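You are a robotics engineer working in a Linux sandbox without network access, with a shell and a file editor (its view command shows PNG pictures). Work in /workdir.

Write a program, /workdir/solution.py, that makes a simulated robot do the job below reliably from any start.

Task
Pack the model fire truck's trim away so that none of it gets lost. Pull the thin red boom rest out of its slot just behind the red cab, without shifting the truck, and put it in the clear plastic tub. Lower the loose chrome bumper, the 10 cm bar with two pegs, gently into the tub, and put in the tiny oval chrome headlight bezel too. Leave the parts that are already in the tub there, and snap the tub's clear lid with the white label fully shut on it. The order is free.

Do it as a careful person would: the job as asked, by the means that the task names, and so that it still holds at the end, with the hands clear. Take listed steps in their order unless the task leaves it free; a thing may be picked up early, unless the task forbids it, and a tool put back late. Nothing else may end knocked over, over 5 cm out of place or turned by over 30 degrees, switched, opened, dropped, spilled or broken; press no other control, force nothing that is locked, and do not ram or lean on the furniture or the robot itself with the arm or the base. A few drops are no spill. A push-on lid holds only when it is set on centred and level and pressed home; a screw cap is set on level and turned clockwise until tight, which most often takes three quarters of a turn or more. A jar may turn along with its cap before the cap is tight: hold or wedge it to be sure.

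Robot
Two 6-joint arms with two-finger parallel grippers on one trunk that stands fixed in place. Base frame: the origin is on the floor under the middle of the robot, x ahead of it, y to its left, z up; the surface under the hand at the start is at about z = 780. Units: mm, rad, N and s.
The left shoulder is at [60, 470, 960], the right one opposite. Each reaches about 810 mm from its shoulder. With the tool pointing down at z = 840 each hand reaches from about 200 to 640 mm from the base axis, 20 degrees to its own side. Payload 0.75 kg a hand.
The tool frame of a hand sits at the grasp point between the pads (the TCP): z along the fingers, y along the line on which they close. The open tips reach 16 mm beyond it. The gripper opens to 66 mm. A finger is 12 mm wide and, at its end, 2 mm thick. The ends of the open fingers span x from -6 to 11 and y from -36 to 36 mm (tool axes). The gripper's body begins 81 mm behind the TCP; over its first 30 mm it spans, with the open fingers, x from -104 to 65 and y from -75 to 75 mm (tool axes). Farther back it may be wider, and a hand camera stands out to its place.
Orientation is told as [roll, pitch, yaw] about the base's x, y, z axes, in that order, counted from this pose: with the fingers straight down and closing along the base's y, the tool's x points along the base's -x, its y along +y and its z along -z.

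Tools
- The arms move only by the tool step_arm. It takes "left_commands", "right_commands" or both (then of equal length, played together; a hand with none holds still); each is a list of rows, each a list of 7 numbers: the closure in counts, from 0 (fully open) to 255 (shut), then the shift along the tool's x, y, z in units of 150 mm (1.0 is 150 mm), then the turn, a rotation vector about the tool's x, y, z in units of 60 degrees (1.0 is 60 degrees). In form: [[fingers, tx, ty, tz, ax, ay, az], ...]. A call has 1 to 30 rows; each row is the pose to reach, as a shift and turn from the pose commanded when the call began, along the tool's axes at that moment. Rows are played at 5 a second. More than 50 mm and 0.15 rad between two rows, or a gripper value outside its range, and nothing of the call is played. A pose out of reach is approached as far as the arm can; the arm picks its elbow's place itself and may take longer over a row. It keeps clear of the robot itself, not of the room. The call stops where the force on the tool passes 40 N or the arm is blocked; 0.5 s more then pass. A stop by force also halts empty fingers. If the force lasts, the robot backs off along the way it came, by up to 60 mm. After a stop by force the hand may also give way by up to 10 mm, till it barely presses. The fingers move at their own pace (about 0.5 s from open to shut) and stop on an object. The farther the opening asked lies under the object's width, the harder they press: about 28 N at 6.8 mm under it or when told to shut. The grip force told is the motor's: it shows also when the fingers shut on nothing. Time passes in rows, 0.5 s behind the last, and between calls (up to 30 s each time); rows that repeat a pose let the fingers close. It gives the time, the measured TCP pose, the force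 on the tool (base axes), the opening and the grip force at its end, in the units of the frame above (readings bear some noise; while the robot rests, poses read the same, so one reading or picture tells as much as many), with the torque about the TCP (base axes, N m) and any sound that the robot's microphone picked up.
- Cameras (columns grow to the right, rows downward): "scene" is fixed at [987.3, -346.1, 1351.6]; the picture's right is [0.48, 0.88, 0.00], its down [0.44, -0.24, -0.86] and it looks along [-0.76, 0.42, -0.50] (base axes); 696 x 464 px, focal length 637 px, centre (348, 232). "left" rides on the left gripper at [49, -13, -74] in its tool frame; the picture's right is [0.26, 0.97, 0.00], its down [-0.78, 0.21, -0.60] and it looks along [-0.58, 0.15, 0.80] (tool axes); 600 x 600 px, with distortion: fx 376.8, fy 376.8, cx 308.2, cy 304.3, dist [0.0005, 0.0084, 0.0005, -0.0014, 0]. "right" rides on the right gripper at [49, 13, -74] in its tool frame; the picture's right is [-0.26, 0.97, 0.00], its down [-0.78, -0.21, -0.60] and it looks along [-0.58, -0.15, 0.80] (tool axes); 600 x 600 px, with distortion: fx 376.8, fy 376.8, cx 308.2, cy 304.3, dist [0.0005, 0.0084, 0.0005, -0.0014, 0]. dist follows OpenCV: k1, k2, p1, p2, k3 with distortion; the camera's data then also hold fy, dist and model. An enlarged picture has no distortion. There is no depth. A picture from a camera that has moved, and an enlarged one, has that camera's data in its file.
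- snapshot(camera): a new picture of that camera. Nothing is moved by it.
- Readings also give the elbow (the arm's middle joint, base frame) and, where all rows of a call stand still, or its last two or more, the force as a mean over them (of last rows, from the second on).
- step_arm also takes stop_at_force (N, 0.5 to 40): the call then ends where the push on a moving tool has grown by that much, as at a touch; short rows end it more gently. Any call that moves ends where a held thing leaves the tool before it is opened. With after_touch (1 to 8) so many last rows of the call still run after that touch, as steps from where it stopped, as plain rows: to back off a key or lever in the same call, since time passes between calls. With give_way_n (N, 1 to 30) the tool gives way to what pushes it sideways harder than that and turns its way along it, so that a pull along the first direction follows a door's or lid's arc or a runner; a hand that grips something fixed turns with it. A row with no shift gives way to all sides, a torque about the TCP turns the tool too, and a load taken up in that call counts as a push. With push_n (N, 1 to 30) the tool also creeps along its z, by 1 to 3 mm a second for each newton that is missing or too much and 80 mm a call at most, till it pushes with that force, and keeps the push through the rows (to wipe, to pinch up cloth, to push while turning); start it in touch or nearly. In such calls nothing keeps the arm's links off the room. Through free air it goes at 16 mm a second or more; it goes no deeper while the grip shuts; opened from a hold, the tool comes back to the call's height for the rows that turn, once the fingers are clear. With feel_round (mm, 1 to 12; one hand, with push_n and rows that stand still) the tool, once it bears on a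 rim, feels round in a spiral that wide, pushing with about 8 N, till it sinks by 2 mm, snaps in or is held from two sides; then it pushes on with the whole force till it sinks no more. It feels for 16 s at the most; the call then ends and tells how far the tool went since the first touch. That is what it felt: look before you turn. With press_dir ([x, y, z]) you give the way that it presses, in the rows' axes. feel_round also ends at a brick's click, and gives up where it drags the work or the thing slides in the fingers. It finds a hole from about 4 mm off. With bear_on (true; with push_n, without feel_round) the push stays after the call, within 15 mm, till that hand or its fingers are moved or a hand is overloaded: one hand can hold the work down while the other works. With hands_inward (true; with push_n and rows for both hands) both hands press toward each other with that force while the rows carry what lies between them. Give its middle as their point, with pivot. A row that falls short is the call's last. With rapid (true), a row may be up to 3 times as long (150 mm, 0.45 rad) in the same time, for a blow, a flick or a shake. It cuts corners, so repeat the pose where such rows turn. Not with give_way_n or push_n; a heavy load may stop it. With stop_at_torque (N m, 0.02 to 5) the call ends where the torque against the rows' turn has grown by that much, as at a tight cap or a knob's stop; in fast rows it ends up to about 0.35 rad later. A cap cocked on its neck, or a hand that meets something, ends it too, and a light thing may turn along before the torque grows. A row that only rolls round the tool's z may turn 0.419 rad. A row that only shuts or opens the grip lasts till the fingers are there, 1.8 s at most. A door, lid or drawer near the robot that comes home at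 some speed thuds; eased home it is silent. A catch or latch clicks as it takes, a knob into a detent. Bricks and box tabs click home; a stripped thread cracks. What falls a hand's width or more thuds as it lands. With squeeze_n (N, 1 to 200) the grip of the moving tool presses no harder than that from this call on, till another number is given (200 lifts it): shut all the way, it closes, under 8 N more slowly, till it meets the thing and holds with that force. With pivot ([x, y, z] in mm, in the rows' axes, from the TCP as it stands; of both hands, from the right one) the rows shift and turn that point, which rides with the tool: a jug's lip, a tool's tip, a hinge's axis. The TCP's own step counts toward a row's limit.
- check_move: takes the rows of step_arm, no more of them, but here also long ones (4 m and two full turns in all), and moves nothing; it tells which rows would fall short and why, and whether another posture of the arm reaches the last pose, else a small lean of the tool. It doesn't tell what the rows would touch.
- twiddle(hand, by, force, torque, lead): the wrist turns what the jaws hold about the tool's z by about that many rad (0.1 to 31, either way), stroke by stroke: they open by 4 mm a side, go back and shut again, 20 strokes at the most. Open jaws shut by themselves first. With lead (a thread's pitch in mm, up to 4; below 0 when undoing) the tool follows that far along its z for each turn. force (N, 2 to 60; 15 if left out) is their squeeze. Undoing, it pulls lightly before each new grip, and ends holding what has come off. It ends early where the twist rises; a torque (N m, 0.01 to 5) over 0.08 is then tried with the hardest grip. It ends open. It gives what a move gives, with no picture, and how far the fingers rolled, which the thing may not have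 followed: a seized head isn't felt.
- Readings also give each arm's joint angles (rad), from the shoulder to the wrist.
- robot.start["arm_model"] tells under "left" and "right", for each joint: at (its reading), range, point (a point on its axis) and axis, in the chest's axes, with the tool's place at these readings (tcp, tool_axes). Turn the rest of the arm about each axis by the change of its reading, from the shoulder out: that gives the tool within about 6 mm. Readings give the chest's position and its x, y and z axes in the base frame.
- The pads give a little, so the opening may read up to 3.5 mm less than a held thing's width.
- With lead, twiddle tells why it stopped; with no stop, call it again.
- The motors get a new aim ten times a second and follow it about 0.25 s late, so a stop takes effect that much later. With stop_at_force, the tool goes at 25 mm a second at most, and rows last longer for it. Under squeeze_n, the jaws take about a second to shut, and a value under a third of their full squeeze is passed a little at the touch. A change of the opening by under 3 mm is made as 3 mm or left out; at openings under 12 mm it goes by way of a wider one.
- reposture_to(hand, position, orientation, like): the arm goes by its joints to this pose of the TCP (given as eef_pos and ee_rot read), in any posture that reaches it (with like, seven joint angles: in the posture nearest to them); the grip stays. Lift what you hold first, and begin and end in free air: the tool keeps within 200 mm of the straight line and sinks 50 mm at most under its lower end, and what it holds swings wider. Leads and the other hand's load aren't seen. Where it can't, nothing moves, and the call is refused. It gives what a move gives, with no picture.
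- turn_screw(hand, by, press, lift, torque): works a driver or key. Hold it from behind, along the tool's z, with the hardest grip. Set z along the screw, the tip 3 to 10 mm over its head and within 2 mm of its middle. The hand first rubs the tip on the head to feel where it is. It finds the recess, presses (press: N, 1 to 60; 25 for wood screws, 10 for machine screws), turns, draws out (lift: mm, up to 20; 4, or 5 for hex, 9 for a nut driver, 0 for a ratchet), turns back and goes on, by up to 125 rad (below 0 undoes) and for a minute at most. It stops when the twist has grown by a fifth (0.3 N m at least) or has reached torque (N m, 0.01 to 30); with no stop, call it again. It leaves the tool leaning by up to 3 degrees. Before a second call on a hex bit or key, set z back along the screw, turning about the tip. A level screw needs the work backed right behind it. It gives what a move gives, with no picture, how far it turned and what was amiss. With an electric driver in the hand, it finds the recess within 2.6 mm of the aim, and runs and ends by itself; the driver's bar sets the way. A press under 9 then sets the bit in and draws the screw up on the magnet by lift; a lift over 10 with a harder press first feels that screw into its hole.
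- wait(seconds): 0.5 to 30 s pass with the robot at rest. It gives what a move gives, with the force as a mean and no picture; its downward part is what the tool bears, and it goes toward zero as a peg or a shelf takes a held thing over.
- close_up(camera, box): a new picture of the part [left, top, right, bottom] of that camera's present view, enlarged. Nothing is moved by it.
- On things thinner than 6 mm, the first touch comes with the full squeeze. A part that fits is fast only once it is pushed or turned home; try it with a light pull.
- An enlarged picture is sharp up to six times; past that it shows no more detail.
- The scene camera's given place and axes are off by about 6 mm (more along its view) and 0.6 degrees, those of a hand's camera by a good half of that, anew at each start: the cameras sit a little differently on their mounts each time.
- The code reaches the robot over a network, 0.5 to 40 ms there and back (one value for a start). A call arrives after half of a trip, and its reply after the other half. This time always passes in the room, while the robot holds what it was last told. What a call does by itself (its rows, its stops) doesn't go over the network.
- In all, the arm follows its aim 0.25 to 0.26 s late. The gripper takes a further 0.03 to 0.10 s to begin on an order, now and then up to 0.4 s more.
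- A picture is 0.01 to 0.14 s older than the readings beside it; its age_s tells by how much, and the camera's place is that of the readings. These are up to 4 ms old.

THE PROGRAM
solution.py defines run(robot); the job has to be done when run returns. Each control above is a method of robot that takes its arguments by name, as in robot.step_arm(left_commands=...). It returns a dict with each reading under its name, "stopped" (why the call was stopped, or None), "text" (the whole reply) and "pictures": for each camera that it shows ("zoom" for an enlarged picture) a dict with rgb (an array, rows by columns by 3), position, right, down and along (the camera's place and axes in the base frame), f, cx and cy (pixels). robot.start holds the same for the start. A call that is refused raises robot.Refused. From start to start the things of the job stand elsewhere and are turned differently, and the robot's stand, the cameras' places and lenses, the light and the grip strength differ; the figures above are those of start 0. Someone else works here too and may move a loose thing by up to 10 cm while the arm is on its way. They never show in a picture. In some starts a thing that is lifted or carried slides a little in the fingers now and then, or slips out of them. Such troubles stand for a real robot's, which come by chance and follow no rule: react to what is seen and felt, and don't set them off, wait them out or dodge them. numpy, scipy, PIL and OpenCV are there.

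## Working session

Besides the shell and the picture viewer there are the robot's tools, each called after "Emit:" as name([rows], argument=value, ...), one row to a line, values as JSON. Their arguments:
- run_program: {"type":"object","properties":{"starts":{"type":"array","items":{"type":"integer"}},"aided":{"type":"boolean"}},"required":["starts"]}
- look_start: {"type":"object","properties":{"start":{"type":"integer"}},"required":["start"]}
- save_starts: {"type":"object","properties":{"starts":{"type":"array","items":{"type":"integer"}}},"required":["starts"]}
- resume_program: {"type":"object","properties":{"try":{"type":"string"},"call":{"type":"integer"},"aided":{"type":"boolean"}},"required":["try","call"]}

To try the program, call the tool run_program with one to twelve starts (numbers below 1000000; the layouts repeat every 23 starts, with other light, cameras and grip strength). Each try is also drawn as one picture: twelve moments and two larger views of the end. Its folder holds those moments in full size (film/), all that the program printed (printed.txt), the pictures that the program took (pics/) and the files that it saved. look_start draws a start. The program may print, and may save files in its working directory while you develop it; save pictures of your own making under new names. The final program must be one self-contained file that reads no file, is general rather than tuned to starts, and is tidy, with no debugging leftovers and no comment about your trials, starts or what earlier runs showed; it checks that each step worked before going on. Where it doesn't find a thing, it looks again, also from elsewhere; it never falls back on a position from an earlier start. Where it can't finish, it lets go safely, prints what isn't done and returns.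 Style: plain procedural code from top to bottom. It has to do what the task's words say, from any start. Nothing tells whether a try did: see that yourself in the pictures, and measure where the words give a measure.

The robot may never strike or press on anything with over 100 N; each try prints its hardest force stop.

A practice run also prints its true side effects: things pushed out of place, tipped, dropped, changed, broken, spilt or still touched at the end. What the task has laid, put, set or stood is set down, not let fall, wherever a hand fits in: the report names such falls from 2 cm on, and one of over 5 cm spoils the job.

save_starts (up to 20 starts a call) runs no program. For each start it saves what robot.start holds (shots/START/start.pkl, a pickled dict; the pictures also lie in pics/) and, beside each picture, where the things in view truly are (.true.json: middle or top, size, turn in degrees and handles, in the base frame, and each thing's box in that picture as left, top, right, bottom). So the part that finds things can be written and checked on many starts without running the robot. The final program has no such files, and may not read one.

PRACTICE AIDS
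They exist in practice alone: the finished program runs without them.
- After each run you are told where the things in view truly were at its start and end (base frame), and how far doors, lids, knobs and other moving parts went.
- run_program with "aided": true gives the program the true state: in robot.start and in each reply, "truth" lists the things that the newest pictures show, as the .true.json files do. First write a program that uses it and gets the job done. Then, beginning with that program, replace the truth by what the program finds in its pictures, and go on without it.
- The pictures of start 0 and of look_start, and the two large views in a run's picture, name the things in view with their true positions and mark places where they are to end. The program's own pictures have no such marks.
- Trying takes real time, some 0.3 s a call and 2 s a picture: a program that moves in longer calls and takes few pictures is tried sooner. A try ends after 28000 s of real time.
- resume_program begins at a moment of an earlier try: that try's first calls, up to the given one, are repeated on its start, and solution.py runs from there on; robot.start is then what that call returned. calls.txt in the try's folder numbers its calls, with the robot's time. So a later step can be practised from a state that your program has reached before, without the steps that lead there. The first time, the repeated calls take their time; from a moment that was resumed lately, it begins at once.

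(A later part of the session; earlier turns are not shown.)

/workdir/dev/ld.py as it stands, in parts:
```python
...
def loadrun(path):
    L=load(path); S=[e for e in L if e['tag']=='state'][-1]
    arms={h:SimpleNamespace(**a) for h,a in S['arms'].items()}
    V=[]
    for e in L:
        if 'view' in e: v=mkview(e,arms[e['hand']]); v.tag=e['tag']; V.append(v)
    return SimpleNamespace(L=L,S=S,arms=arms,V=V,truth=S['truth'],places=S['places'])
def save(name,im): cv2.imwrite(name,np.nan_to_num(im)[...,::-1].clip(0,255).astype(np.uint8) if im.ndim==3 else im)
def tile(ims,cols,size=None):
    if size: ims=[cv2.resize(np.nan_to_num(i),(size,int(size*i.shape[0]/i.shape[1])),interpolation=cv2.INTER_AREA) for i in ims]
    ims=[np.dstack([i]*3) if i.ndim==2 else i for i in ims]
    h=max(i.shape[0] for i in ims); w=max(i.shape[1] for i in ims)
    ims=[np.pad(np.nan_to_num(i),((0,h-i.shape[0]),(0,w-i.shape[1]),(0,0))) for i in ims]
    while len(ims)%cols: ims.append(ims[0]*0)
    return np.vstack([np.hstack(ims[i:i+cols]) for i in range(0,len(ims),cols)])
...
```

Emit:
run_program(starts=[1,2,3,4,5,6,7,8,9,10,11,12], aided=true)

```text
start 1: the program ran to its end; ended at 102 s after 58 calls; force stops 0; side effects: none; picture: runs/020_start1/film.png
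truly, at the start (base frame, mm): boom rest middle [638.0, 53.0, 854.0], turned -89.0 degrees; parts tub middle [378.0, 47.0, 805.0], turned 162.0 degrees; chrome bumper middle [458.0, 224.0, 792.0], turned 156.0 degrees; headlight bezel middle [248.0, 230.0, 782.0], turned -175.0 degrees; model extinguisher middle [386.0, 89.0, 785.0], turned 168.0 degrees; dusting brush middle [507.0, -684.0, 785.0], turned -89.0 degrees; model extinguisher middle [407.0, 81.0, 785.0], turned 158.0 degrees; roof beacon middle [362.0, 37.0, 786.0], turned 158.0 degrees; roof beacon middle [392.0, 25.0, 786.0], turned 158.0 degrees; cement brush middle [545.0, -661.0, 783.0], turned -92.0 degrees; wide paint brush middle [580.0, -662.0, 784.0], turned -86.0 degrees; fine paint brush middle [612.0, -661.0, 783.0], turned -89.0 degrees; wax tin middle [555.0, -480.0, 787.0], turned -90.0 degrees; front left wheel middle [595.0, 104.0, 804.0], turned to -0.0 degrees (shut 0.0, open 360.0); truck cab middle [637.0, 128.0, 841.0], turned -89.0 degrees; sanding block middle [600.0, -850.0, 791.0], turned -20.0 degrees
truly, at the end (base frame, mm): boom rest middle [638.0, 53.0, 854.0], turned -89.0 degrees; parts tub middle [378.0, 47.0, 805.0], turned 162.0 degrees; chrome bumper middle [458.0, 224.0, 792.0], turned 156.0 degrees; headlight bezel middle [248.0, 230.0, 782.0], turned -175.0 degrees; front left wheel middle [595.0, 104.0, 804.0], turned to -0.0 degrees (shut 0.0, open 360.0); truck cab middle [637.0, 128.0, 841.0], turned -89.0 degrees; model fire truck middle [640.0, -49.0, 824.0], turned -89.0 degrees; model extinguisher middle [407.0, 81.0, 785.0], turned 158.0 degrees; roof beacon middle [392.0, 25.0, 786.0], turned 158.0 degrees; ladder bracket middle [760.0, 26.0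, 785.0], turned 129.0 degrees; model extinguisher middle [386.0, 89.0, 785.0], turned 168.0 degrees; mirror head middle [752.0, 130.0, 785.0], turned -90.0 degrees; ladder bracket middle [762.0, -11.0, 785.0], turned -98.0 degrees; mirror strut middle [763.0, 130.0, 785.0], turned -90.0 degrees; ladder bracket middle [764.0, -34.0, 785.0], turned 63.0 degrees; mirror stay middle [767.0, 116.0, 785.0], turned -90.0 degrees
truly, parts that move: front left wheel turns from 0 (shut) to 360 (open) degrees: -0 at the start, -0 to -0 on the way, -0 at the end; clothes peg leg turns from 0 (shut) to 14 (open) degrees: -0 at the start, -0 to -0 on the way, -0 at the end; clothes peg leg turns from 0 (shut) to 14 (open) degrees: -0 at the start, -0 to -0 on the way, -0 at the end; clothes peg leg turns from 0 (shut) to 14 (open) degrees: -0 at the start, -0 to -0 on the way, -0 at the end; rear left wheel turns from 0 (shut) to 360 (open) degrees: -0 at the start, -0 to -0 on the way, -0 at the end; clothes peg leg turns from 0 (shut) to 14 (open) degrees: -0 at the start, -0 to -0 on the way, -0 at the end
cal True 16 37 12 [('tub', array([   1.6,    0.5, -179.3])), ('lid', array([2.7, 0.1, 0.3]))]
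unreachable (10, 0, 45)
calls 58

start 2: the program ran to its end; ended at 107 s after 59 calls; force stops 0; side effects: none; picture: runs/020_start2/film.png
truly, at the start (base frame, mm): boom rest middle [638.0, 54.0, 854.0], turned -89.0 degrees; parts tub middle [405.0, 39.0, 805.0], turned -171.0 degrees; chrome bumper middle [348.0, 219.0, 792.0], turned 177.0 degrees; headlight bezel middle [295.0, 220.0, 782.0], turned 55.0 degrees; dusting brush middle [507.0, -684.0, 785.0], turned -89.0 degrees; cement brush middle [545.0, -661.0, 783.0], turned -92.0 degrees; model extinguisher middle [393.0, 80.0, 785.0], turned -165.0 degrees; model extinguisher middle [416.0, 83.0, 785.0], turned -175.0 degrees; wide paint brush middle [580.0, -662.0, 784.0], turned -86.0 degrees; roof beacon middle [395.0, 23.0, 786.0], turned -175.0 degrees; roof beacon middle [427.0, 25.0, 786.0], turned -175.0 degrees; fine paint brush middle [612.0, -661.0, 783.0], turned -89.0 degrees; magnifier head middle [651.0, 268.0, 1254.0], turned to -0.0 degrees (shut -15.0, open 60.0); wax tin middle [555.0, -480.0, 787.0], turned -90.0 degrees; sanding block middle [600.0, -850.0, 791.0], turned -20.0 degrees; truck cab middle [637.0, 128.0, 841.0], turned -89.0 degrees
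truly, at the end (base frame, mm): boom rest middle [638.0, 54.0, 854.0], turned -89.0 degrees; parts tub middle [405.0, 39.0, 805.0], turned -171.0 degrees; chrome bumper middle [348.0, 219.0, 792.0], turned 177.0 degrees; headlight bezel middle [295.0, 220.0, 782.0], turned 55.0 degrees; truck cab middle [637.0, 128.0, 841.0], turned -89.0 degrees; front left wheel middle [595.0, 104.0, 804.0], turned to -0.0 degrees (shut 0.0, open 360.0); model fire truck middle [640.0, -49.0, 824.0], turned -89.0 degrees; roof beacon middle [427.0, 25.0, 786.0], turned -175.0 degrees; model extinguisher middle [416.0, 83.0, 785.0], turned -175.0 degrees; roof beacon middle [395.0, 23.0, 786.0], turned -175.0 degrees; model extinguisher middle [393.0, 80.0, 785.0], turned -165.0 degrees; ladder bracket middle [760.0, 26.0, 785.0], turned 129.0 degrees; mirror stay middle [737.0, 150.0, 784.0], turned -90.0 degrees; mirror head middle [752.0, 130.0, 785.0], turned -90.0 degrees; ladder bracket middle [762.0, -11.0, 785.0], turned -98.0 degrees; mirror strut middle [763.0, 130.0, 785.0], turned -90.0 degrees
truly, parts that move: magnifier head turns from -15 (shut) to 60 (open) degrees: -0 at the start, -0 to -0 on the way, -0 at the end; front left wheel turns from 0 (shut) to 360 (open) degrees: -0 at the start, -0 to -0 on the way, -0 at the end; clothes peg leg turns from 0 (shut) to 14 (open) degrees: -0 at the start, -0 to -0 on the way, -0 at the end; clothes peg leg turns from 0 (shut) to 14 (open) degrees: -0 at the start, -0 to -0 on the way, -0 at the end; rear left wheel turns from 0 (shut) to 360 (open) degrees: -0 at the start, -0 to -0 on the way, -0 at the end; clothes peg leg turns from 0 (shut) to 14 (open) degrees: -0 at the start, -0 to -0 on the way, -0 at the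 end
cal True 14 37 12 [('tub', array([ -0.2,  -1. , 179.6])), ('lid', array([-0.7, -0.8, -0.1]))]
unreachable (10, 0, 45)
calls 59

start 3: the program ran to its end; ended at 105 s after 58 calls; force stops 0; side effects: none; picture: runs/020_start3/film.png
truly, at the start (base frame, mm): boom rest middle [638.0, 53.0, 854.0], turned -89.0 degrees; parts tub middle [368.0, 36.0, 805.0], turned -80.0 degrees; chrome bumper middle [335.0, 272.0, 792.0], turned -18.0 degrees; headlight bezel middle [449.0, 150.0, 782.0], turned -24.0 degrees; model extinguisher middle [327.0, 23.0, 785.0], turned -74.0 degrees; model extinguisher middle [324.0, 45.0, 785.0], turned -84.0 degrees; roof beacon middle [385.0, 27.0, 786.0], turned -84.0 degrees; tub lid middle [380.0, -150.0, 783.0], turned -90.0 degrees; roof beacon middle [381.0, 59.0, 786.0], turned -84.0 degrees; magnifier head middle [652.0, 268.0, 1254.0], turned to -0.0 degrees (shut -15.0, open 60.0); model fire truck middle [640.0, -49.0, 824.0], turned -89.0 degrees; rear left wheel middle [608.0, -175.0, 804.0], turned to -0.0 degrees (shut 0.0, open 360.0); front left wheel middle [595.0, 104.0, 804.0], turned to -0.0 degrees (shut 0.0, open 360.0); truck cab middle [637.0, 128.0, 841.0], turned -89.0 degrees
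truly, at the end (base frame, mm): boom rest middle [638.0, 53.0, 854.0], turned -89.0 degrees; parts tub middle [368.0, 36.0, 805.0], turned -80.0 degrees; chrome bumper middle [335.0, 272.0, 792.0], turned -18.0 degrees; headlight bezel middle [449.0, 150.0, 782.0], turned -24.0 degrees; truck cab middle [637.0, 128.0, 841.0], turned -89.0 degrees; front left wheel middle [595.0, 104.0, 804.0], turned to -0.0 degrees (shut 0.0, open 360.0); model fire truck middle [640.0, -49.0, 824.0], turned -89.0 degrees; ladder bracket middle [760.0, 26.0, 785.0], turned 129.0 degrees; mirror stay middle [737.0, 150.0, 784.0], turned -90.0 degrees; mirror head middle [752.0, 130.0, 785.0], turned -90.0 degrees; ladder bracket middle [762.0, -11.0, 785.0], turned -98.0 degrees; roof beacon middle [385.0, 27.0, 786.0], turned -84.0 degrees; roof beacon middle [381.0, 59.0, 786.0], turned -84.0 degrees; mirror strut middle [763.0, 130.0, 785.0], turned -90.0 degrees; mirror stay middle [767.0, 116.0, 785.0], turned -90.0 degrees; ladder bracket middle [764.0, -34.0, 785.0], turned 63.0 degrees
truly, parts that move: magnifier head turns from -15 (shut) to 60 (open) degrees: -0 at the start, -0 to -0 on the way, -0 at the end; rear left wheel turns from 0 (shut) to 360 (open) degrees: -0 at the start, -0 to -0 on the way, -0 at the end; front left wheel turns from 0 (shut) to 360 (open) degrees: -0 at the start, -0 to -0 on the way, -0 at the end; clothes peg leg turns from 0 (shut) to 14 (open) degrees: -0 at the start, -0 to -0 on the way, -0 at the end; clothes peg leg turns from 0 (shut) to 14 (open) degrees: -0 at the start, -0 to -0 on the way, -0 at the end; clothes peg leg turns from 0 (shut) to 14 (open) degrees: -0 at the start, -0 to -0 on the way, -0 at the end
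cal True 16 37 12 [('tub', array([-5.8,  0.7, -0.1])), ('lid', array([-6.5,  0.5, -0.1]))]
unreachable (10, 0, 45)
calls 58

start 4: the program ran to its end; ended at 100 s after 60 calls; force stops 0; side effects: none; picture: runs/020_start4/film.png
truly, at the start (base frame, mm): boom rest middle [638.0, 103.0, 854.0], turned -89.0 degrees; parts tub middle [380.0, 80.0, 805.0], turned -90.0 degrees; chrome bumper middle [388.0, 217.0, 792.0], turned 62.0 degrees; headlight bezel middle [264.0, 225.0, 782.0], turned -83.0 degrees; model extinguisher middle [339.0, 97.0, 785.0], turned -94.0 degrees; roof beacon middle [397.0, 100.0, 786.0], turned -94.0 degrees; model extinguisher middle [337.0, 75.0, 785.0], turned -84.0 degrees; roof beacon middle [395.0, 68.0, 786.0], turned -94.0 degrees; tub lid middle [380.0, -100.0, 783.0], turned -90.0 degrees; front left wheel middle [595.0, 154.0, 804.0], turned to -0.0 degrees (shut 0.0, open 360.0); truck cab middle [637.0, 178.0, 841.0], turned -89.0 degrees; model fire truck middle [640.0, 1.0, 824.0], turned -89.0 degrees; rear left wheel middle [608.0, -125.0, 804.0], turned to -0.0 degrees (shut 0.0, open 360.0)
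truly, at the end (base frame, mm): boom rest middle [638.0, 103.0, 854.0], turned -89.0 degrees; parts tub middle [380.0, 80.0, 805.0], turned -90.0 degrees; chrome bumper middle [388.0, 217.0, 792.0], turned 62.0 degrees; headlight bezel middle [264.0, 225.0, 782.0], turned -83.0 degrees; truck cab middle [637.0, 178.0, 841.0], turned -89.0 degrees; model fire truck middle [640.0, 1.0, 824.0], turned -89.0 degrees; front left wheel middle [595.0, 154.0, 804.0], turned to -0.0 degrees (shut 0.0, open 360.0); ladder bracket middle [760.0, 76.0, 785.0], turned 129.0 degrees; mirror stay middle [737.0, 200.0, 784.0], turned -90.0 degrees; mirror head middle [752.0, 180.0, 785.0], turned -90.0 degrees; ladder bracket middle [763.0, 39.0, 785.0], turned -98.0 degrees; mirror strut middle [763.0, 180.0, 785.0], turned -90.0 degrees; mirror stay middle [767.0, 166.0, 785.0], turned -90.0 degrees; ladder bracket middle [764.0, 16.0, 785.0], turned 63.0 degrees; mirror stay middle [770.0, 196.0, 785.0], turned -90.0 degrees; mirror stay middle [789.0, 159.0, 785.0], turned -90.0 degrees
truly, parts that move: front left wheel turns from 0 (shut) to 360 (open) degrees: -0 at the start, -0 to -0 on the way, -0 at the end; rear left wheel turns from 0 (shut) to 360 (open) degrees: -0 at the start, -0 to -0 on the way, -0 at the end; clothes peg leg turns from 0 (shut) to 14 (open) degrees: -0 at the start, -0 to -0 on the way, -0 at the end; clothes peg leg turns from 0 (shut) to 14 (open) degrees: -0 at the start, -0 to -0 on the way, -0 at the end; clothes peg leg turns from 0 (shut) to 14 (open) degrees: -0 at the start, -0 to -0 on the way, -0 at the end; front right wheel turns from 0 (shut) to 360 (open) degrees: -0 at the start, -0 to -0 on the way, -0 at the end
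cal True 16 37 11 [('tub', array([ 0.9, -3.4, -0.6])), ('lid', array([-1.3, -4.1, -0.7]))]
calls 60

start 5: the program ran to its end; ended at 105 s after 58 calls; force stops 0; side effects: none; picture: runs/020_start5/film.png
truly, at the start (base frame, mm): boom rest middle [638.0, 54.0, 854.0], turned -89.0 degrees; parts tub middle [380.0, 30.0, 805.0], turned -90.0 degrees; chrome bumper middle [372.0, 248.0, 792.0], turned 58.0 degrees; headlight bezel middle [345.0, 115.0, 782.0], turned 84.0 degrees; roof beacon middle [397.0, 50.0, 786.0], turned -94.0 degrees; model extinguisher middle [339.0, 47.0, 785.0], turned -94.0 degrees; model extinguisher middle [337.0, 25.0, 785.0], turned -84.0 degrees; roof beacon middle [395.0, 18.0, 786.0], turned -94.0 degrees; tub lid middle [380.0, -150.0, 783.0], turned -90.0 degrees; truck cab middle [637.0, 128.0, 841.0], turned -89.0 degrees; front left wheel middle [595.0, 104.0, 804.0], turned to -0.0 degrees (shut 0.0, open 360.0); model fire truck middle [640.0, -49.0, 824.0], turned -89.0 degrees; rear left wheel middle [608.0, -175.0, 804.0], turned to -0.0 degrees (shut 0.0, open 360.0); mirror head middle [752.0, 130.0, 785.0], turned -90.0 degrees
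truly, at the end (base frame, mm): boom rest middle [638.0, 54.0, 854.0], turned -89.0 degrees; parts tub middle [380.0, 30.0, 805.0], turned -90.0 degrees; chrome bumper middle [372.0, 248.0, 792.0], turned 58.0 degrees; headlight bezel middle [345.0, 115.0, 782.0], turned 84.0 degrees; truck cab middle [637.0, 128.0, 841.0], turned -89.0 degrees; front left wheel middle [595.0, 104.0, 804.0], turned to -0.0 degrees (shut 0.0, open 360.0); model fire truck middle [640.0, -49.0, 824.0], turned -89.0 degrees; roof beacon middle [397.0, 50.0, 786.0], turned -94.0 degrees; roof beacon middle [395.0, 18.0, 786.0], turned -94.0 degrees; ladder bracket middle [760.0, 26.0, 785.0], turned 129.0 degrees; mirror head middle [752.0, 130.0, 785.0], turned -90.0 degrees; ladder bracket middle [762.0, -11.0, 785.0], turned -98.0 degrees; mirror strut middle [763.0, 130.0, 785.0], turned -90.0 degrees; mirror stay middle [767.0, 116.0, 785.0], turned -90.0 degrees; ladder bracket middle [764.0, -34.0, 785.0], turned 63.0 degrees; mirror stay middle [770.0, 146.0, 785.0], turned -90.0 degrees
truly, parts that move: front left wheel turns from 0 (shut) to 360 (open) degrees: -0 at the start, -0 to -0 on the way, -0 at the end; rear left wheel turns from 0 (shut) to 360 (open) degrees: -0 at the start, -0 to -0 on the way, -0 at the end; clothes peg leg turns from 0 (shut) to 14 (open) degrees: -0 at the start, -0 to -0 on the way, -0 at the end; clothes peg leg turns from 0 (shut) to 14 (open) degrees: -0 at the start, -0 to -0 on the way, -0 at the end; clothes peg leg turns from 0 (shut) to 14 (open) degrees: -0 at the start, -0 to -0 on the way, -0 at the end
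cal True 16 37 12 [('tub', array([   0.3,    0.9, -180. ])), ('lid', array([-0. ,  0.9, -0.1]))]
unreachable (10, 0, 45)
calls 58

start 6: the program ran to its end; ended at 115 s after 61 calls; force stops 0; side effects: none; picture: runs/020_start6/film.png
truly, at the start (base frame, mm): boom rest middle [638.0, 53.0, 854.0], turned -89.0 degrees; parts tub middle [398.0, 48.0, 805.0], turned -42.0 degrees; chrome bumper middle [387.0, 283.0, 792.0], turned -16.0 degrees; headlight bezel middle [256.0, 284.0, 782.0], turned -63.0 degrees; roof beacon middle [395.0, 74.0, 786.0], turned -46.0 degrees; model extinguisher middle [373.0, 13.0, 785.0], turned -36.0 degrees; model extinguisher middle [358.0, 29.0, 785.0], turned -46.0 degrees; tub lid middle [380.0, -150.0, 783.0], turned -90.0 degrees; roof beacon middle [417.0, 51.0, 786.0], turned -46.0 degrees; magnifier head middle [652.0, 268.0, 1254.0], turned to -0.0 degrees (shut -15.0, open 60.0); truck cab middle [637.0, 128.0, 841.0], turned -89.0 degrees; front left wheel middle [595.0, 104.0, 804.0], turned to -0.0 degrees (shut 0.0, open 360.0); model fire truck middle [640.0, -49.0, 824.0], turned -89.0 degrees; rear left wheel middle [608.0, -175.0, 804.0], turned to -0.0 degrees (shut 0.0, open 360.0)
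truly, at the end (base frame, mm): boom rest middle [638.0, 53.0, 854.0], turned -89.0 degrees; parts tub middle [398.0, 48.0, 805.0], turned -42.0 degrees; chrome bumper middle [387.0, 283.0, 792.0], turned -16.0 degrees; headlight bezel middle [256.0, 284.0, 782.0], turned -63.0 degrees; front left wheel middle [595.0, 104.0, 804.0], turned to -0.0 degrees (shut 0.0, open 360.0); truck cab middle [637.0, 128.0, 841.0], turned -89.0 degrees; model fire truck middle [640.0, -49.0, 824.0], turned -89.0 degrees; roof beacon middle [417.0, 51.0, 786.0], turned -46.0 degrees; roof beacon middle [395.0, 74.0, 786.0], turned -46.0 degrees; ladder bracket middle [760.0, 26.0, 785.0], turned 129.0 degrees; mirror head middle [752.0, 130.0, 785.0], turned -90.0 degrees; model extinguisher middle [373.0, 13.0, 785.0], turned -36.0 degrees; ladder bracket middle [762.0, -11.0, 785.0], turned -98.0 degrees; mirror strut middle [763.0, 130.0, 785.0], turned -90.0 degrees; mirror stay middle [767.0, 116.0, 785.0], turned -90.0 degrees; ladder bracket middle [764.0, -34.0, 785.0], turned 63.0 degrees
truly, parts that move: magnifier head turns from -15 (shut) to 60 (open) degrees: -0 at the start, -0 to -0 on the way, -0 at the end; front left wheel turns from 0 (shut) to 360 (open) degrees: -0 at the start, -0 to -0 on the way, -0 at the end; rear left wheel turns from 0 (shut) to 360 (open) degrees: -0 at the start, -0 to -0 on the way, -0 at the end; clothes peg leg turns from 0 (shut) to 14 (open) degrees: -0 at the start, -0 to -0 on the way, -0 at the end; clothes peg leg turns from 0 (shut) to 14 (open) degrees: -0 at the start, -0 to -0 on the way, -0 at the end; clothes peg leg turns from 0 (shut) to 14 (open) degrees: -0 at the start, -0 to -0 on the way, -0 at the end; clothes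 peg leg turns from 0 (shut) to 14 (open) degrees: -0 at the start, -0 to -0 on the way, -0 at the end
cal True 16 39 11 [('tub', array([ 3.2,  0.3, -0. ])), ('lid', array([ 4.1, -0. ,  0.2]))]
unreachable (10, 0, 45)
calls 61

start 7: the program ran to its end; ended at 108 s after 59 calls; force stops 0; side effects: none; picture: runs/020_start7/film.png
truly, at the start (base frame, mm): boom rest middle [638.0, 53.0, 854.0], turned -89.0 degrees; parts tub middle [408.0, 41.0, 805.0], turned 110.0 degrees; chrome bumper middle [348.0, 275.0, 792.0], turned 161.0 degrees; headlight bezel middle [422.0, 259.0, 782.0], turned -19.0 degrees; tub lid middle [380.0, -150.0, 783.0], turned -90.0 degrees; roof beacon middle [399.0, 16.0, 786.0], turned 106.0 degrees; roof beacon middle [390.0, 47.0, 786.0], turned 106.0 degrees; model extinguisher middle [453.0, 39.0, 785.0], turned 106.0 degrees; model extinguisher middle [446.0, 60.0, 785.0], turned 116.0 degrees; rear left wheel middle [608.0, -175.0, 804.0], turned to -0.0 degrees (shut 0.0, open 360.0); model fire truck middle [640.0, -49.0, 824.0], turned -89.0 degrees; magnifier head middle [652.0, 268.0, 1254.0], turned to -0.0 degrees (shut -15.0, open 60.0); front left wheel middle [595.0, 104.0, 804.0], turned to -0.0 degrees (shut 0.0, open 360.0); truck cab middle [637.0, 128.0, 841.0], turned -89.0 degrees; front right wheel middle [679.0, 106.0, 804.0], turned to -0.0 degrees (shut 0.0, open 360.0)
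truly, at the end (base frame, mm): boom rest middle [638.0, 53.0, 854.0], turned -89.0 degrees; parts tub middle [408.0, 41.0, 805.0], turned 110.0 degrees; chrome bumper middle [348.0, 275.0, 792.0], turned 161.0 degrees; headlight bezel middle [422.0, 259.0, 782.0], turned -19.0 degrees; front left wheel middle [595.0, 104.0, 804.0], turned to -0.0 degrees (shut 0.0, open 360.0); truck cab middle [637.0, 128.0, 841.0], turned -89.0 degrees; model fire truck middle [640.0, -49.0, 824.0], turned -89.0 degrees; front right wheel middle [679.0, 106.0, 804.0], turned to -0.0 degrees (shut 0.0, open 360.0); model extinguisher middle [453.0, 39.0, 785.0], turned 106.0 degrees; model extinguisher middle [446.0, 60.0, 785.0], turned 116.0 degrees; roof beacon middle [399.0, 16.0, 786.0], turned 106.0 degrees; roof beacon middle [390.0, 47.0, 786.0], turned 106.0 degrees; ladder bracket middle [760.0, 26.0, 785.0], turned 129.0 degrees; mirror head middle [752.0, 130.0, 785.0], turned -90.0 degrees; ladder bracket middle [762.0, -11.0, 785.0], turned -98.0 degrees; mirror strut middle [763.0, 130.0, 785.0], turned -90.0 degrees
truly, parts that move: rear left wheel turns from 0 (shut) to 360 (open) degrees: -0 at the start, -0 to -0 on the way, -0 at the end; magnifier head turns from -15 (shut) to 60 (open) degrees: -0 at the start, -0 to -0 on the way, -0 at the end; front left wheel turns from 0 (shut) to 360 (open) degrees: -0 at the start, -0 to -0 on the way, -0 at the end; front right wheel turns from 0 (shut) to 360 (open) degrees: -0 at the start, -0 to -0 on the way, -0 at the end; clothes peg leg turns from 0 (shut) to 14 (open) degrees: -0 at the start, -0 to -0 on the way, -0 at the end; clothes peg leg turns from 0 (shut) to 14 (open) degrees: -0 at the start, -0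 to -0 on the way, -0 at the end; clothes peg leg turns from 0 (shut) to 14 (open) degrees: -0 at the start, -0 to -0 on the way, -0 at the end; clothes peg leg turns from 0 (shut) to 14 (open) degrees: -0 at the start, -0 to -0 on the way, -0 at the end
cal True 16 37 12 [('tub', array([   1.2,    0.5, -179.9])), ('lid', array([1.6, 0.8, 0. ]))]
unreachable (10, 0, 45)
calls 59

start 8: the program ran to its end; ended at 107 s after 58 calls; force stops 0; side effects: none; picture: runs/020_start8/film.png
truly, at the start (base frame, mm): boom rest middle [638.0, 54.0, 854.0], turned -89.0 degrees; parts tub middle [415.0, 28.0, 805.0], turned 94.0 degrees; chrome bumper middle [338.0, 299.0, 792.0], turned 32.0 degrees; headlight bezel middle [286.0, 122.0, 782.0], turned -151.0 degrees; truck cab middle [637.0, 128.0, 841.0], turned -89.0 degrees; magnifier head middle [651.0, 268.0, 1254.0], turned to -0.0 degrees (shut -15.0, open 60.0); tub lid middle [380.0, -150.0, 783.0], turned -90.0 degrees; roof beacon middle [400.0, 7.0, 786.0], turned 90.0 degrees; roof beacon middle [400.0, 39.0, 786.0], turned 90.0 degrees; model extinguisher middle [458.0, 36.0, 785.0], turned 100.0 degrees; model extinguisher middle [458.0, 14.0, 785.0], turned 90.0 degrees; clothes peg leg middle [520.0, 590.0, 790.0], turned to -0.0 degrees (shut 0.0, open 14.0); clothes peg middle [520.0, 585.0, 784.0], turned -95.0 degrees; clothes peg leg middle [550.0, 590.0, 790.0], turned to -0.0 degrees (shut 0.0, open 14.0); clothes peg middle [550.0, 585.0, 784.0], turned -87.0 degrees; clothes peg leg middle [579.0, 590.0, 790.0], turned to -0.0 degrees (shut 0.0, open 14.0)
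truly, at the end (base frame, mm): boom rest middle [638.0, 54.0, 854.0], turned -89.0 degrees; parts tub middle [415.0, 28.0, 805.0], turned 94.0 degrees; chrome bumper middle [338.0, 299.0, 792.0], turned 32.0 degrees; headlight bezel middle [286.0, 122.0, 782.0], turned -151.0 degrees; truck cab middle [637.0, 128.0, 841.0], turned -89.0 degrees; front left wheel middle [595.0, 104.0, 804.0], turned to -0.0 degrees (shut 0.0, open 360.0); model fire truck middle [640.0, -49.0, 824.0], turned -89.0 degrees; model extinguisher middle [458.0, 36.0, 785.0], turned 100.0 degrees; model extinguisher middle [458.0, 14.0, 785.0], turned 90.0 degrees; roof beacon middle [400.0, 39.0, 786.0], turned 90.0 degrees; roof beacon middle [400.0, 7.0, 786.0], turned 90.0 degrees; ladder bracket middle [760.0, 26.0, 785.0], turned 129.0 degrees; mirror head middle [752.0, 130.0, 785.0], turned -90.0 degrees; ladder bracket middle [762.0, -11.0, 785.0], turned -98.0 degrees; mirror strut middle [763.0, 130.0, 785.0], turned -90.0 degrees; mirror stay middle [767.0, 116.0, 785.0], turned -90.0 degrees
truly, parts that move: magnifier head turns from -15 (shut) to 60 (open) degrees: -0 at the start, -0 to -0 on the way, -0 at the end; clothes peg leg turns from 0 (shut) to 14 (open) degrees: -0 at the start, -0 to -0 on the way, -0 at the end; clothes peg leg turns from 0 (shut) to 14 (open) degrees: -0 at the start, -0 to -0 on the way, -0 at the end; clothes peg leg turns from 0 (shut) to 14 (open) degrees: -0 at the start, -0 to -0 on the way, -0 at the end; front left wheel turns from 0 (shut) to 360 (open) degrees: -0 at the start, -0 to -0 on the way, -0 at the end; rear left wheel turns from 0 (shut) to 360 (open) degrees: -0 at the start, -0 to -0 on the way, -0 at the end
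cal True 19 37 13 [('tub', array([   8.6,   -2. , -180.3])), ('lid', array([ 8.1, -2.1, -0.2]))]
unreachable (10, 0, 45)
calls 58

start 9: the program ran to its end; ended at 102 s after 58 calls; force stops 0; side effects: none; picture: runs/020_start9/film.png
truly, at the start (base frame, mm): boom rest middle [638.0, 53.0, 854.0], turned -89.0 degrees; parts tub middle [370.0, 44.0, 805.0], turned -105.0 degrees; chrome bumper middle [302.0, 252.0, 792.0], turned 27.0 degrees; headlight bezel middle [244.0, 168.0, 782.0], turned -113.0 degrees; tub lid middle [380.0, -150.0, 783.0], turned -90.0 degrees; roof beacon middle [381.0, 28.0, 786.0], turned -109.0 degrees; model extinguisher middle [328.0, 50.0, 785.0], turned -99.0 degrees; roof beacon middle [392.0, 59.0, 786.0], turned -109.0 degrees; model extinguisher middle [335.0, 71.0, 785.0], turned -109.0 degrees; magnifier head middle [652.0, 268.0, 1254.0], turned to -0.0 degrees (shut -15.0, open 60.0); rear left wheel middle [608.0, -175.0, 804.0], turned to -0.0 degrees (shut 0.0, open 360.0); truck cab middle [637.0, 128.0, 841.0], turned -89.0 degrees; model fire truck middle [640.0, -49.0, 824.0], turned -89.0 degrees; front left wheel middle [595.0, 104.0, 804.0], turned to -0.0 degrees (shut 0.0, open 360.0)
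truly, at the end (base frame, mm): boom rest middle [638.0, 53.0, 854.0], turned -89.0 degrees; parts tub middle [370.0, 44.0, 805.0], turned -105.0 degrees; truck cab middle [637.0, 128.0, 841.0], turned -89.0 degrees; front left wheel middle [595.0, 104.0, 804.0], turned to -0.0 degrees (shut 0.0, open 360.0); model fire truck middle [640.0, -49.0, 824.0], turned -89.0 degrees; ladder bracket middle [760.0, 26.0, 785.0], turned 129.0 degrees; mirror head middle [752.0, 130.0, 785.0], turned -90.0 degrees; ladder bracket middle [762.0, -11.0, 785.0], turned -98.0 degrees; mirror strut middle [763.0, 130.0, 785.0], turned -90.0 degrees; mirror stay middle [767.0, 116.0, 785.0], turned -90.0 degrees; ladder bracket middle [764.0, -34.0, 785.0], turned 63.0 degrees; mirror stay middle [770.0, 146.0, 785.0], turned -90.0 degrees; mirror stay middle [789.0, 109.0, 785.0], turned -90.0 degrees; rear left wheel middle [608.0, -175.0, 804.0], turned to -0.0 degrees (shut 0.0, open 360.0); mirror head middle [774.0, 158.0, 785.0], turned -90.0 degrees; model extinguisher middle [335.0, 71.0, 785.0], turned -109.0 degrees
truly, parts that move: magnifier head turns from -15 (shut) to 60 (open) degrees: -0 at the start, -0 to -0 on the way, -0 at the end; rear left wheel turns from 0 (shut) to 360 (open) degrees: -0 at the start, -0 to -0 on the way, -0 at the end; front left wheel turns from 0 (shut) to 360 (open) degrees: -0 at the start, -0 to -0 on the way, -0 at the end; clothes peg leg turns from 0 (shut) to 14 (open) degrees: -0 at the start, -0 to -0 on the way, -0 at the end; clothes peg leg turns from 0 (shut) to 14 (open) degrees: -0 at the start, -0 to -0 on the way, -0 at the end; clothes peg leg turns from 0 (shut) to 14 (open) degrees: -0 at the start, -0 to -0 on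 the way, -0 at the end; clothes peg leg turns from 0 (shut) to 14 (open) degrees: -0 at the start, -0 to -0 on the way, -0 at the end
cal True 17 37 12 [('tub', array([  1.8,  -2.3, 179.2])), ('lid', array([ 0.5, -2.3, -0.5]))]
unreachable (10, 0, 45)
calls 58

start 10: the program ran to its end; ended at 96 s after 59 calls; force stops 0; side effects: none; picture: runs/020_start10/film.png
truly, at the start (base frame, mm): boom rest middle [638.0, -146.0, 854.0], turned -89.0 degrees; parts tub middle [392.0, -156.0, 805.0], turned 169.0 degrees; chrome bumper middle [384.0, 14.0, 792.0], turned -144.0 degrees; headlight bezel middle [285.0, 72.0, 782.0], turned 128.0 degrees; model extinguisher middle [395.0, -113.0, 785.0], turned 175.0 degrees; model extinguisher middle [416.0, -119.0, 785.0], turned 165.0 degrees; roof beacon middle [377.0, -168.0, 786.0], turned 165.0 degrees; tub lid middle [380.0, -350.0, 783.0], turned -90.0 degrees; roof beacon middle [408.0, -176.0, 786.0], turned 165.0 degrees; truck cab middle [637.0, -72.0, 841.0], turned -89.0 degrees; front left wheel middle [595.0, -96.0, 804.0], turned to -0.0 degrees (shut 0.0, open 360.0); magnifier head middle [651.0, 68.0, 1254.0], turned to -0.0 degrees (shut -15.0, open 60.0); front right wheel middle [679.0, -94.0, 804.0], turned to -0.0 degrees (shut 0.0, open 360.0); rear left wheel middle [608.0, -375.0, 804.0], turned to -0.0 degrees (shut 0.0, open 360.0); model fire truck middle [640.0, -249.0, 824.0], turned -89.0 degrees
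truly, at the end (base frame, mm): boom rest middle [638.0, -146.0, 854.0], turned -89.0 degrees; parts tub middle [392.0, -156.0, 805.0], turned 169.0 degrees; chrome bumper middle [384.0, 14.0, 792.0], turned -144.0 degrees; headlight bezel middle [285.0, 72.0, 782.0], turned 128.0 degrees; truck cab middle [637.0, -72.0, 841.0], turned -89.0 degrees; model fire truck middle [640.0, -249.0, 824.0], turned -89.0 degrees; front left wheel middle [595.0, -96.0, 804.0], turned to -0.0 degrees (shut 0.0, open 360.0); front right wheel middle [679.0, -94.0, 804.0], turned to -0.0 degrees (shut 0.0, open 360.0); ladder bracket middle [760.0, -174.0, 785.0], turned 129.0 degrees; mirror stay middle [737.0, -50.0, 784.0], turned -90.0 degrees; mirror head middle [752.0, -70.0, 785.0], turned -90.0 degrees; ladder bracket middle [762.0, -211.0, 785.0], turned -98.0 degrees; mirror stay middle [767.0, -84.0, 785.0], turned -90.0 degrees; mirror strut middle [763.0, -70.0, 785.0], turned -90.0 degrees; ladder bracket middle [764.0, -234.0, 785.0], turned 63.0 degrees; mirror stay middle [770.0, -54.0, 785.0], turned -90.0 degrees
truly, parts that move: front left wheel turns from 0 (shut) to 360 (open) degrees: -0 at the start, -0 to -0 on the way, -0 at the end; magnifier head turns from -15 (shut) to 60 (open) degrees: -0 at the start, -0 to -0 on the way, -0 at the end; front right wheel turns from 0 (shut) to 360 (open) degrees: -0 at the start, -0 to -0 on the way, -0 at the end; rear left wheel turns from 0 (shut) to 360 (open) degrees: -0 at the start, -0 to -0 on the way, -0 at the end; clothes peg leg turns from 0 (shut) to 14 (open) degrees: -0 at the start, -0 to -0 on the way, -0 at the end; clothes peg leg turns from 0 (shut) to 14 (open) degrees: -0 at the start, -0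 to -0 on the way, -0 at the end; clothes peg leg turns from 0 (shut) to 14 (open) degrees: -0 at the start, -0 to -0 on the way, -0 at the end; clothes peg leg turns from 0 (shut) to 14 (open) degrees: -0 at the start, -0 to -0 on the way, -0 at the end
cal True 17 34 12 [('tub', array([   4.1,    0.5, -179.6])), ('lid', array([4.6, 0.9, 0.1]))]
calls 59

start 11: the program ran to its end; ended at 105 s after 58 calls; force stops 0; side effects: none; picture: runs/020_start11/film.png
truly, at the start (base frame, mm): boom rest middle [638.0, 53.0, 854.0], turned -89.0 degrees; parts tub middle [390.0, 31.0, 805.0], turned -11.0 degrees; chrome bumper middle [393.0, 240.0, 792.0], turned -103.0 degrees; headlight bezel middle [320.0, 298.0, 782.0], turned 36.0 degrees; tub lid middle [380.0, -150.0, 783.0], turned -90.0 degrees; model extinguisher middle [366.0, -7.0, 785.0], turned -15.0 degrees; model extinguisher middle [387.0, -12.0, 785.0], turned -5.0 degrees; roof beacon middle [374.0, 51.0, 786.0], turned -15.0 degrees; roof beacon middle [405.0, 43.0, 786.0], turned -15.0 degrees; rear left wheel middle [608.0, -175.0, 804.0], turned to -0.0 degrees (shut 0.0, open 360.0); model fire truck middle [640.0, -49.0, 824.0], turned -89.0 degrees; front left wheel middle [595.0, 104.0, 804.0], turned to -0.0 degrees (shut 0.0, open 360.0); truck cab middle [637.0, 128.0, 841.0], turned -89.0 degrees
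truly, at the end (base frame, mm): boom rest middle [638.0, 53.0, 854.0], turned -89.0 degrees; parts tub middle [390.0, 31.0, 805.0], turned -11.0 degrees; chrome bumper middle [393.0, 240.0, 792.0], turned -103.0 degrees; headlight bezel middle [320.0, 298.0, 782.0], turned 36.0 degrees; truck cab middle [637.0, 128.0, 841.0], turned -89.0 degrees; front left wheel middle [595.0, 104.0, 804.0], turned to -0.0 degrees (shut 0.0, open 360.0); model fire truck middle [640.0, -49.0, 824.0], turned -89.0 degrees; roof beacon middle [405.0, 43.0, 786.0], turned -15.0 degrees; ladder bracket middle [760.0, 26.0, 785.0], turned 129.0 degrees; mirror head middle [752.0, 130.0, 785.0], turned -90.0 degrees; ladder bracket middle [762.0, -11.0, 785.0], turned -98.0 degrees; mirror strut middle [763.0, 130.0, 785.0], turned -90.0 degrees; mirror stay middle [767.0, 116.0, 785.0], turned -90.0 degrees; model extinguisher middle [387.0, -12.0, 785.0], turned -5.0 degrees; ladder bracket middle [764.0, -34.0, 785.0], turned 63.0 degrees; mirror stay middle [770.0, 146.0, 785.0], turned -90.0 degrees
truly, parts that move: rear left wheel turns from 0 (shut) to 360 (open) degrees: -0 at the start, -0 to -0 on the way, -0 at the end; front left wheel turns from 0 (shut) to 360 (open) degrees: -0 at the start, -0 to -0 on the way, -0 at the end; clothes peg leg turns from 0 (shut) to 14 (open) degrees: -0 at the start, -0 to -0 on the way, -0 at the end; clothes peg leg turns from 0 (shut) to 14 (open) degrees: -0 at the start, -0 to -0 on the way, -0 at the end; clothes peg leg turns from 0 (shut) to 14 (open) degrees: -0 at the start, -0 to -0 on the way, -0 at the end; clothes peg leg turns from 0 (shut) to 14 (open) degrees: -0 at the start, -0 to -0 on the way, -0 at the end
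cal True 17 37 12 [('tub', array([-5.1, -1.7,  0.1])), ('lid', array([-6. , -2.3, -0.2]))]
unreachable (10, 0, 45)
calls 58

start 12: the program ran to its end; ended at 103 s after 58 calls; force stops 0; side effects: none; picture: runs/020_start12/film.png
truly, at the start (base frame, mm): boom rest middle [638.0, 53.0, 854.0], turned -89.0 degrees; parts tub middle [390.0, 19.0, 805.0], turned 73.0 degrees; chrome bumper middle [376.0, 303.0, 792.0], turned -88.0 degrees; headlight bezel middle [354.0, 183.0, 782.0], turned -139.0 degrees; tub lid middle [380.0, -150.0, 783.0], turned -90.0 degrees; roof beacon middle [368.0, 5.0, 786.0], turned 69.0 degrees; model extinguisher middle [425.0, -9.0, 785.0], turned 69.0 degrees; roof beacon middle [379.0, 35.0, 786.0], turned 69.0 degrees; model extinguisher middle [432.0, 12.0, 785.0], turned 79.0 degrees; rear left wheel middle [608.0, -175.0, 804.0], turned to -0.0 degrees (shut 0.0, open 360.0); model fire truck middle [640.0, -49.0, 824.0], turned -89.0 degrees; magnifier head middle [652.0, 268.0, 1254.0], turned to -0.0 degrees (shut -15.0, open 60.0); front left wheel middle [595.0, 104.0, 804.0], turned to -0.0 degrees (shut 0.0, open 360.0); truck cab middle [637.0, 128.0, 841.0], turned -89.0 degrees
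truly, at the end (base frame, mm): boom rest middle [638.0, 53.0, 854.0], turned -89.0 degrees; parts tub middle [390.0, 19.0, 805.0], turned 73.0 degrees; chrome bumper middle [376.0, 303.0, 792.0], turned -88.0 degrees; headlight bezel middle [354.0, 183.0, 782.0], turned -139.0 degrees; truck cab middle [637.0, 128.0, 841.0], turned -89.0 degrees; front left wheel middle [595.0, 104.0, 804.0], turned to -0.0 degrees (shut 0.0, open 360.0); model fire truck middle [640.0, -49.0, 824.0], turned -89.0 degrees; model extinguisher middle [432.0, 12.0, 785.0], turned 79.0 degrees; model extinguisher middle [425.0, -9.0, 785.0], turned 69.0 degrees; ladder bracket middle [760.0, 26.0, 785.0], turned 129.0 degrees; mirror head middle [752.0, 130.0, 785.0], turned -90.0 degrees; ladder bracket middle [762.0, -11.0, 785.0], turned -98.0 degrees; mirror strut middle [763.0, 130.0, 785.0], turned -90.0 degrees; mirror stay middle [767.0, 116.0, 785.0], turned -90.0 degrees; ladder bracket middle [764.0, -34.0, 785.0], turned 63.0 degrees; mirror stay middle [770.0, 146.0, 785.0], turned -90.0 degrees
truly, parts that move: rear left wheel turns from 0 (shut) to 360 (open) degrees: -0 at the start, -0 to -0 on the way, -0 at the end; magnifier head turns from -15 (shut) to 60 (open) degrees: -0 at the start, -0 to -0 on the way, -0 at the end; front left wheel turns from 0 (shut) to 360 (open) degrees: -0 at the start, -0 to -0 on the way, -0 at the end; clothes peg leg turns from 0 (shut) to 14 (open) degrees: -0 at the start, -0 to -0 on the way, -0 at the end; clothes peg leg turns from 0 (shut) to 14 (open) degrees: -0 at the start, -0 to -0 on the way, -0 at the end; clothes peg leg turns from 0 (shut) to 14 (open) degrees: -0 at the start, -0 to -0 on the way, -0 at the end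; clothes peg leg turns from 0 (shut) to 14 (open) degrees: -0 at the start, -0 to -0 on the way, -0 at the end
cal True 17 37 11 [('tub', array([-0.7, -1.1,  0.2])), ('lid', array([-1. , -1.4, -0.1]))]
unreachable (10, 0, 45)
calls 58
```

```bash
cd /workdir/dev; python3 - <<'E'
from ld import *
ims=[];ims2=[]
for s in range(1,13):
    R=loadrun(f'020_start{s}')
    z=[v.rgb for v in R.V if v.tag=='bumper_zoom']; ims+=z[:2] if s<=6 else z[:1]
    ims2+=[v.rgb for v in R.V if v.tag=='bezel_zoom'][:2]
print(ims[0].shape)
save('m1.png',tile(ims,6,300)); save('m2.png',tile([i[150:-150,150:-150] for i in ims2],8,200))
print(R.truth['chrome bumper'],R.truth['headlight bezel'],R.truth['boom rest'],R.truth['truck cab'],R.truth['roof beacon'],R.truth['model extinguisher'],sep='\n')
E
```

```text
(600, 600, 3)
{'name': 'chrome bumper', 'centre': [376.0, 303.0, 792.0], 'size': [37.0, 96.0, 25.0], 'yaw': -88.0, 'tilt': 0, 'foot_top_z': [780.0, 805.0]}
{'name': 'headlight bezel', 'centre': [354.0, 183.0, 782.0], 'size': [15.0, 8.0, 4.0], 'yaw': -139.0, 'tilt': 0, 'foot_top_z': [780.0, 784.0]}
{'name': 'boom rest', 'centre': [638.0, 53.0, 854.0], 'size': [3.0, 42.0, 27.0], 'yaw': -89.0, 'tilt': 0, 'foot_top_z': [841.0, 868.0]}
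{'name': 'truck cab', 'centre': [637.0, 128.0, 841.0], 'size': [111.0, 99.0, 76.0], 'yaw': -89.0, 'tilt': 0, 'foot_top_z': [803.0, 879.0]}
{'name': 'roof beacon', 'centre': [379.0, 35.0, 786.0], 'size': [9.0, 9.0, 12.0], 'yaw': 69.0, 'tilt': 100, 'foot_top_z': [779.0, 792.0]}
{'name': 'model extinguisher', 'centre': [425.0, -9.0, 785.0], 'size': [7.0, 25.0, 7.0], 'yaw': 69.0, 'tilt': 15, 'foot_top_z': [780.0, 789.0]}
```

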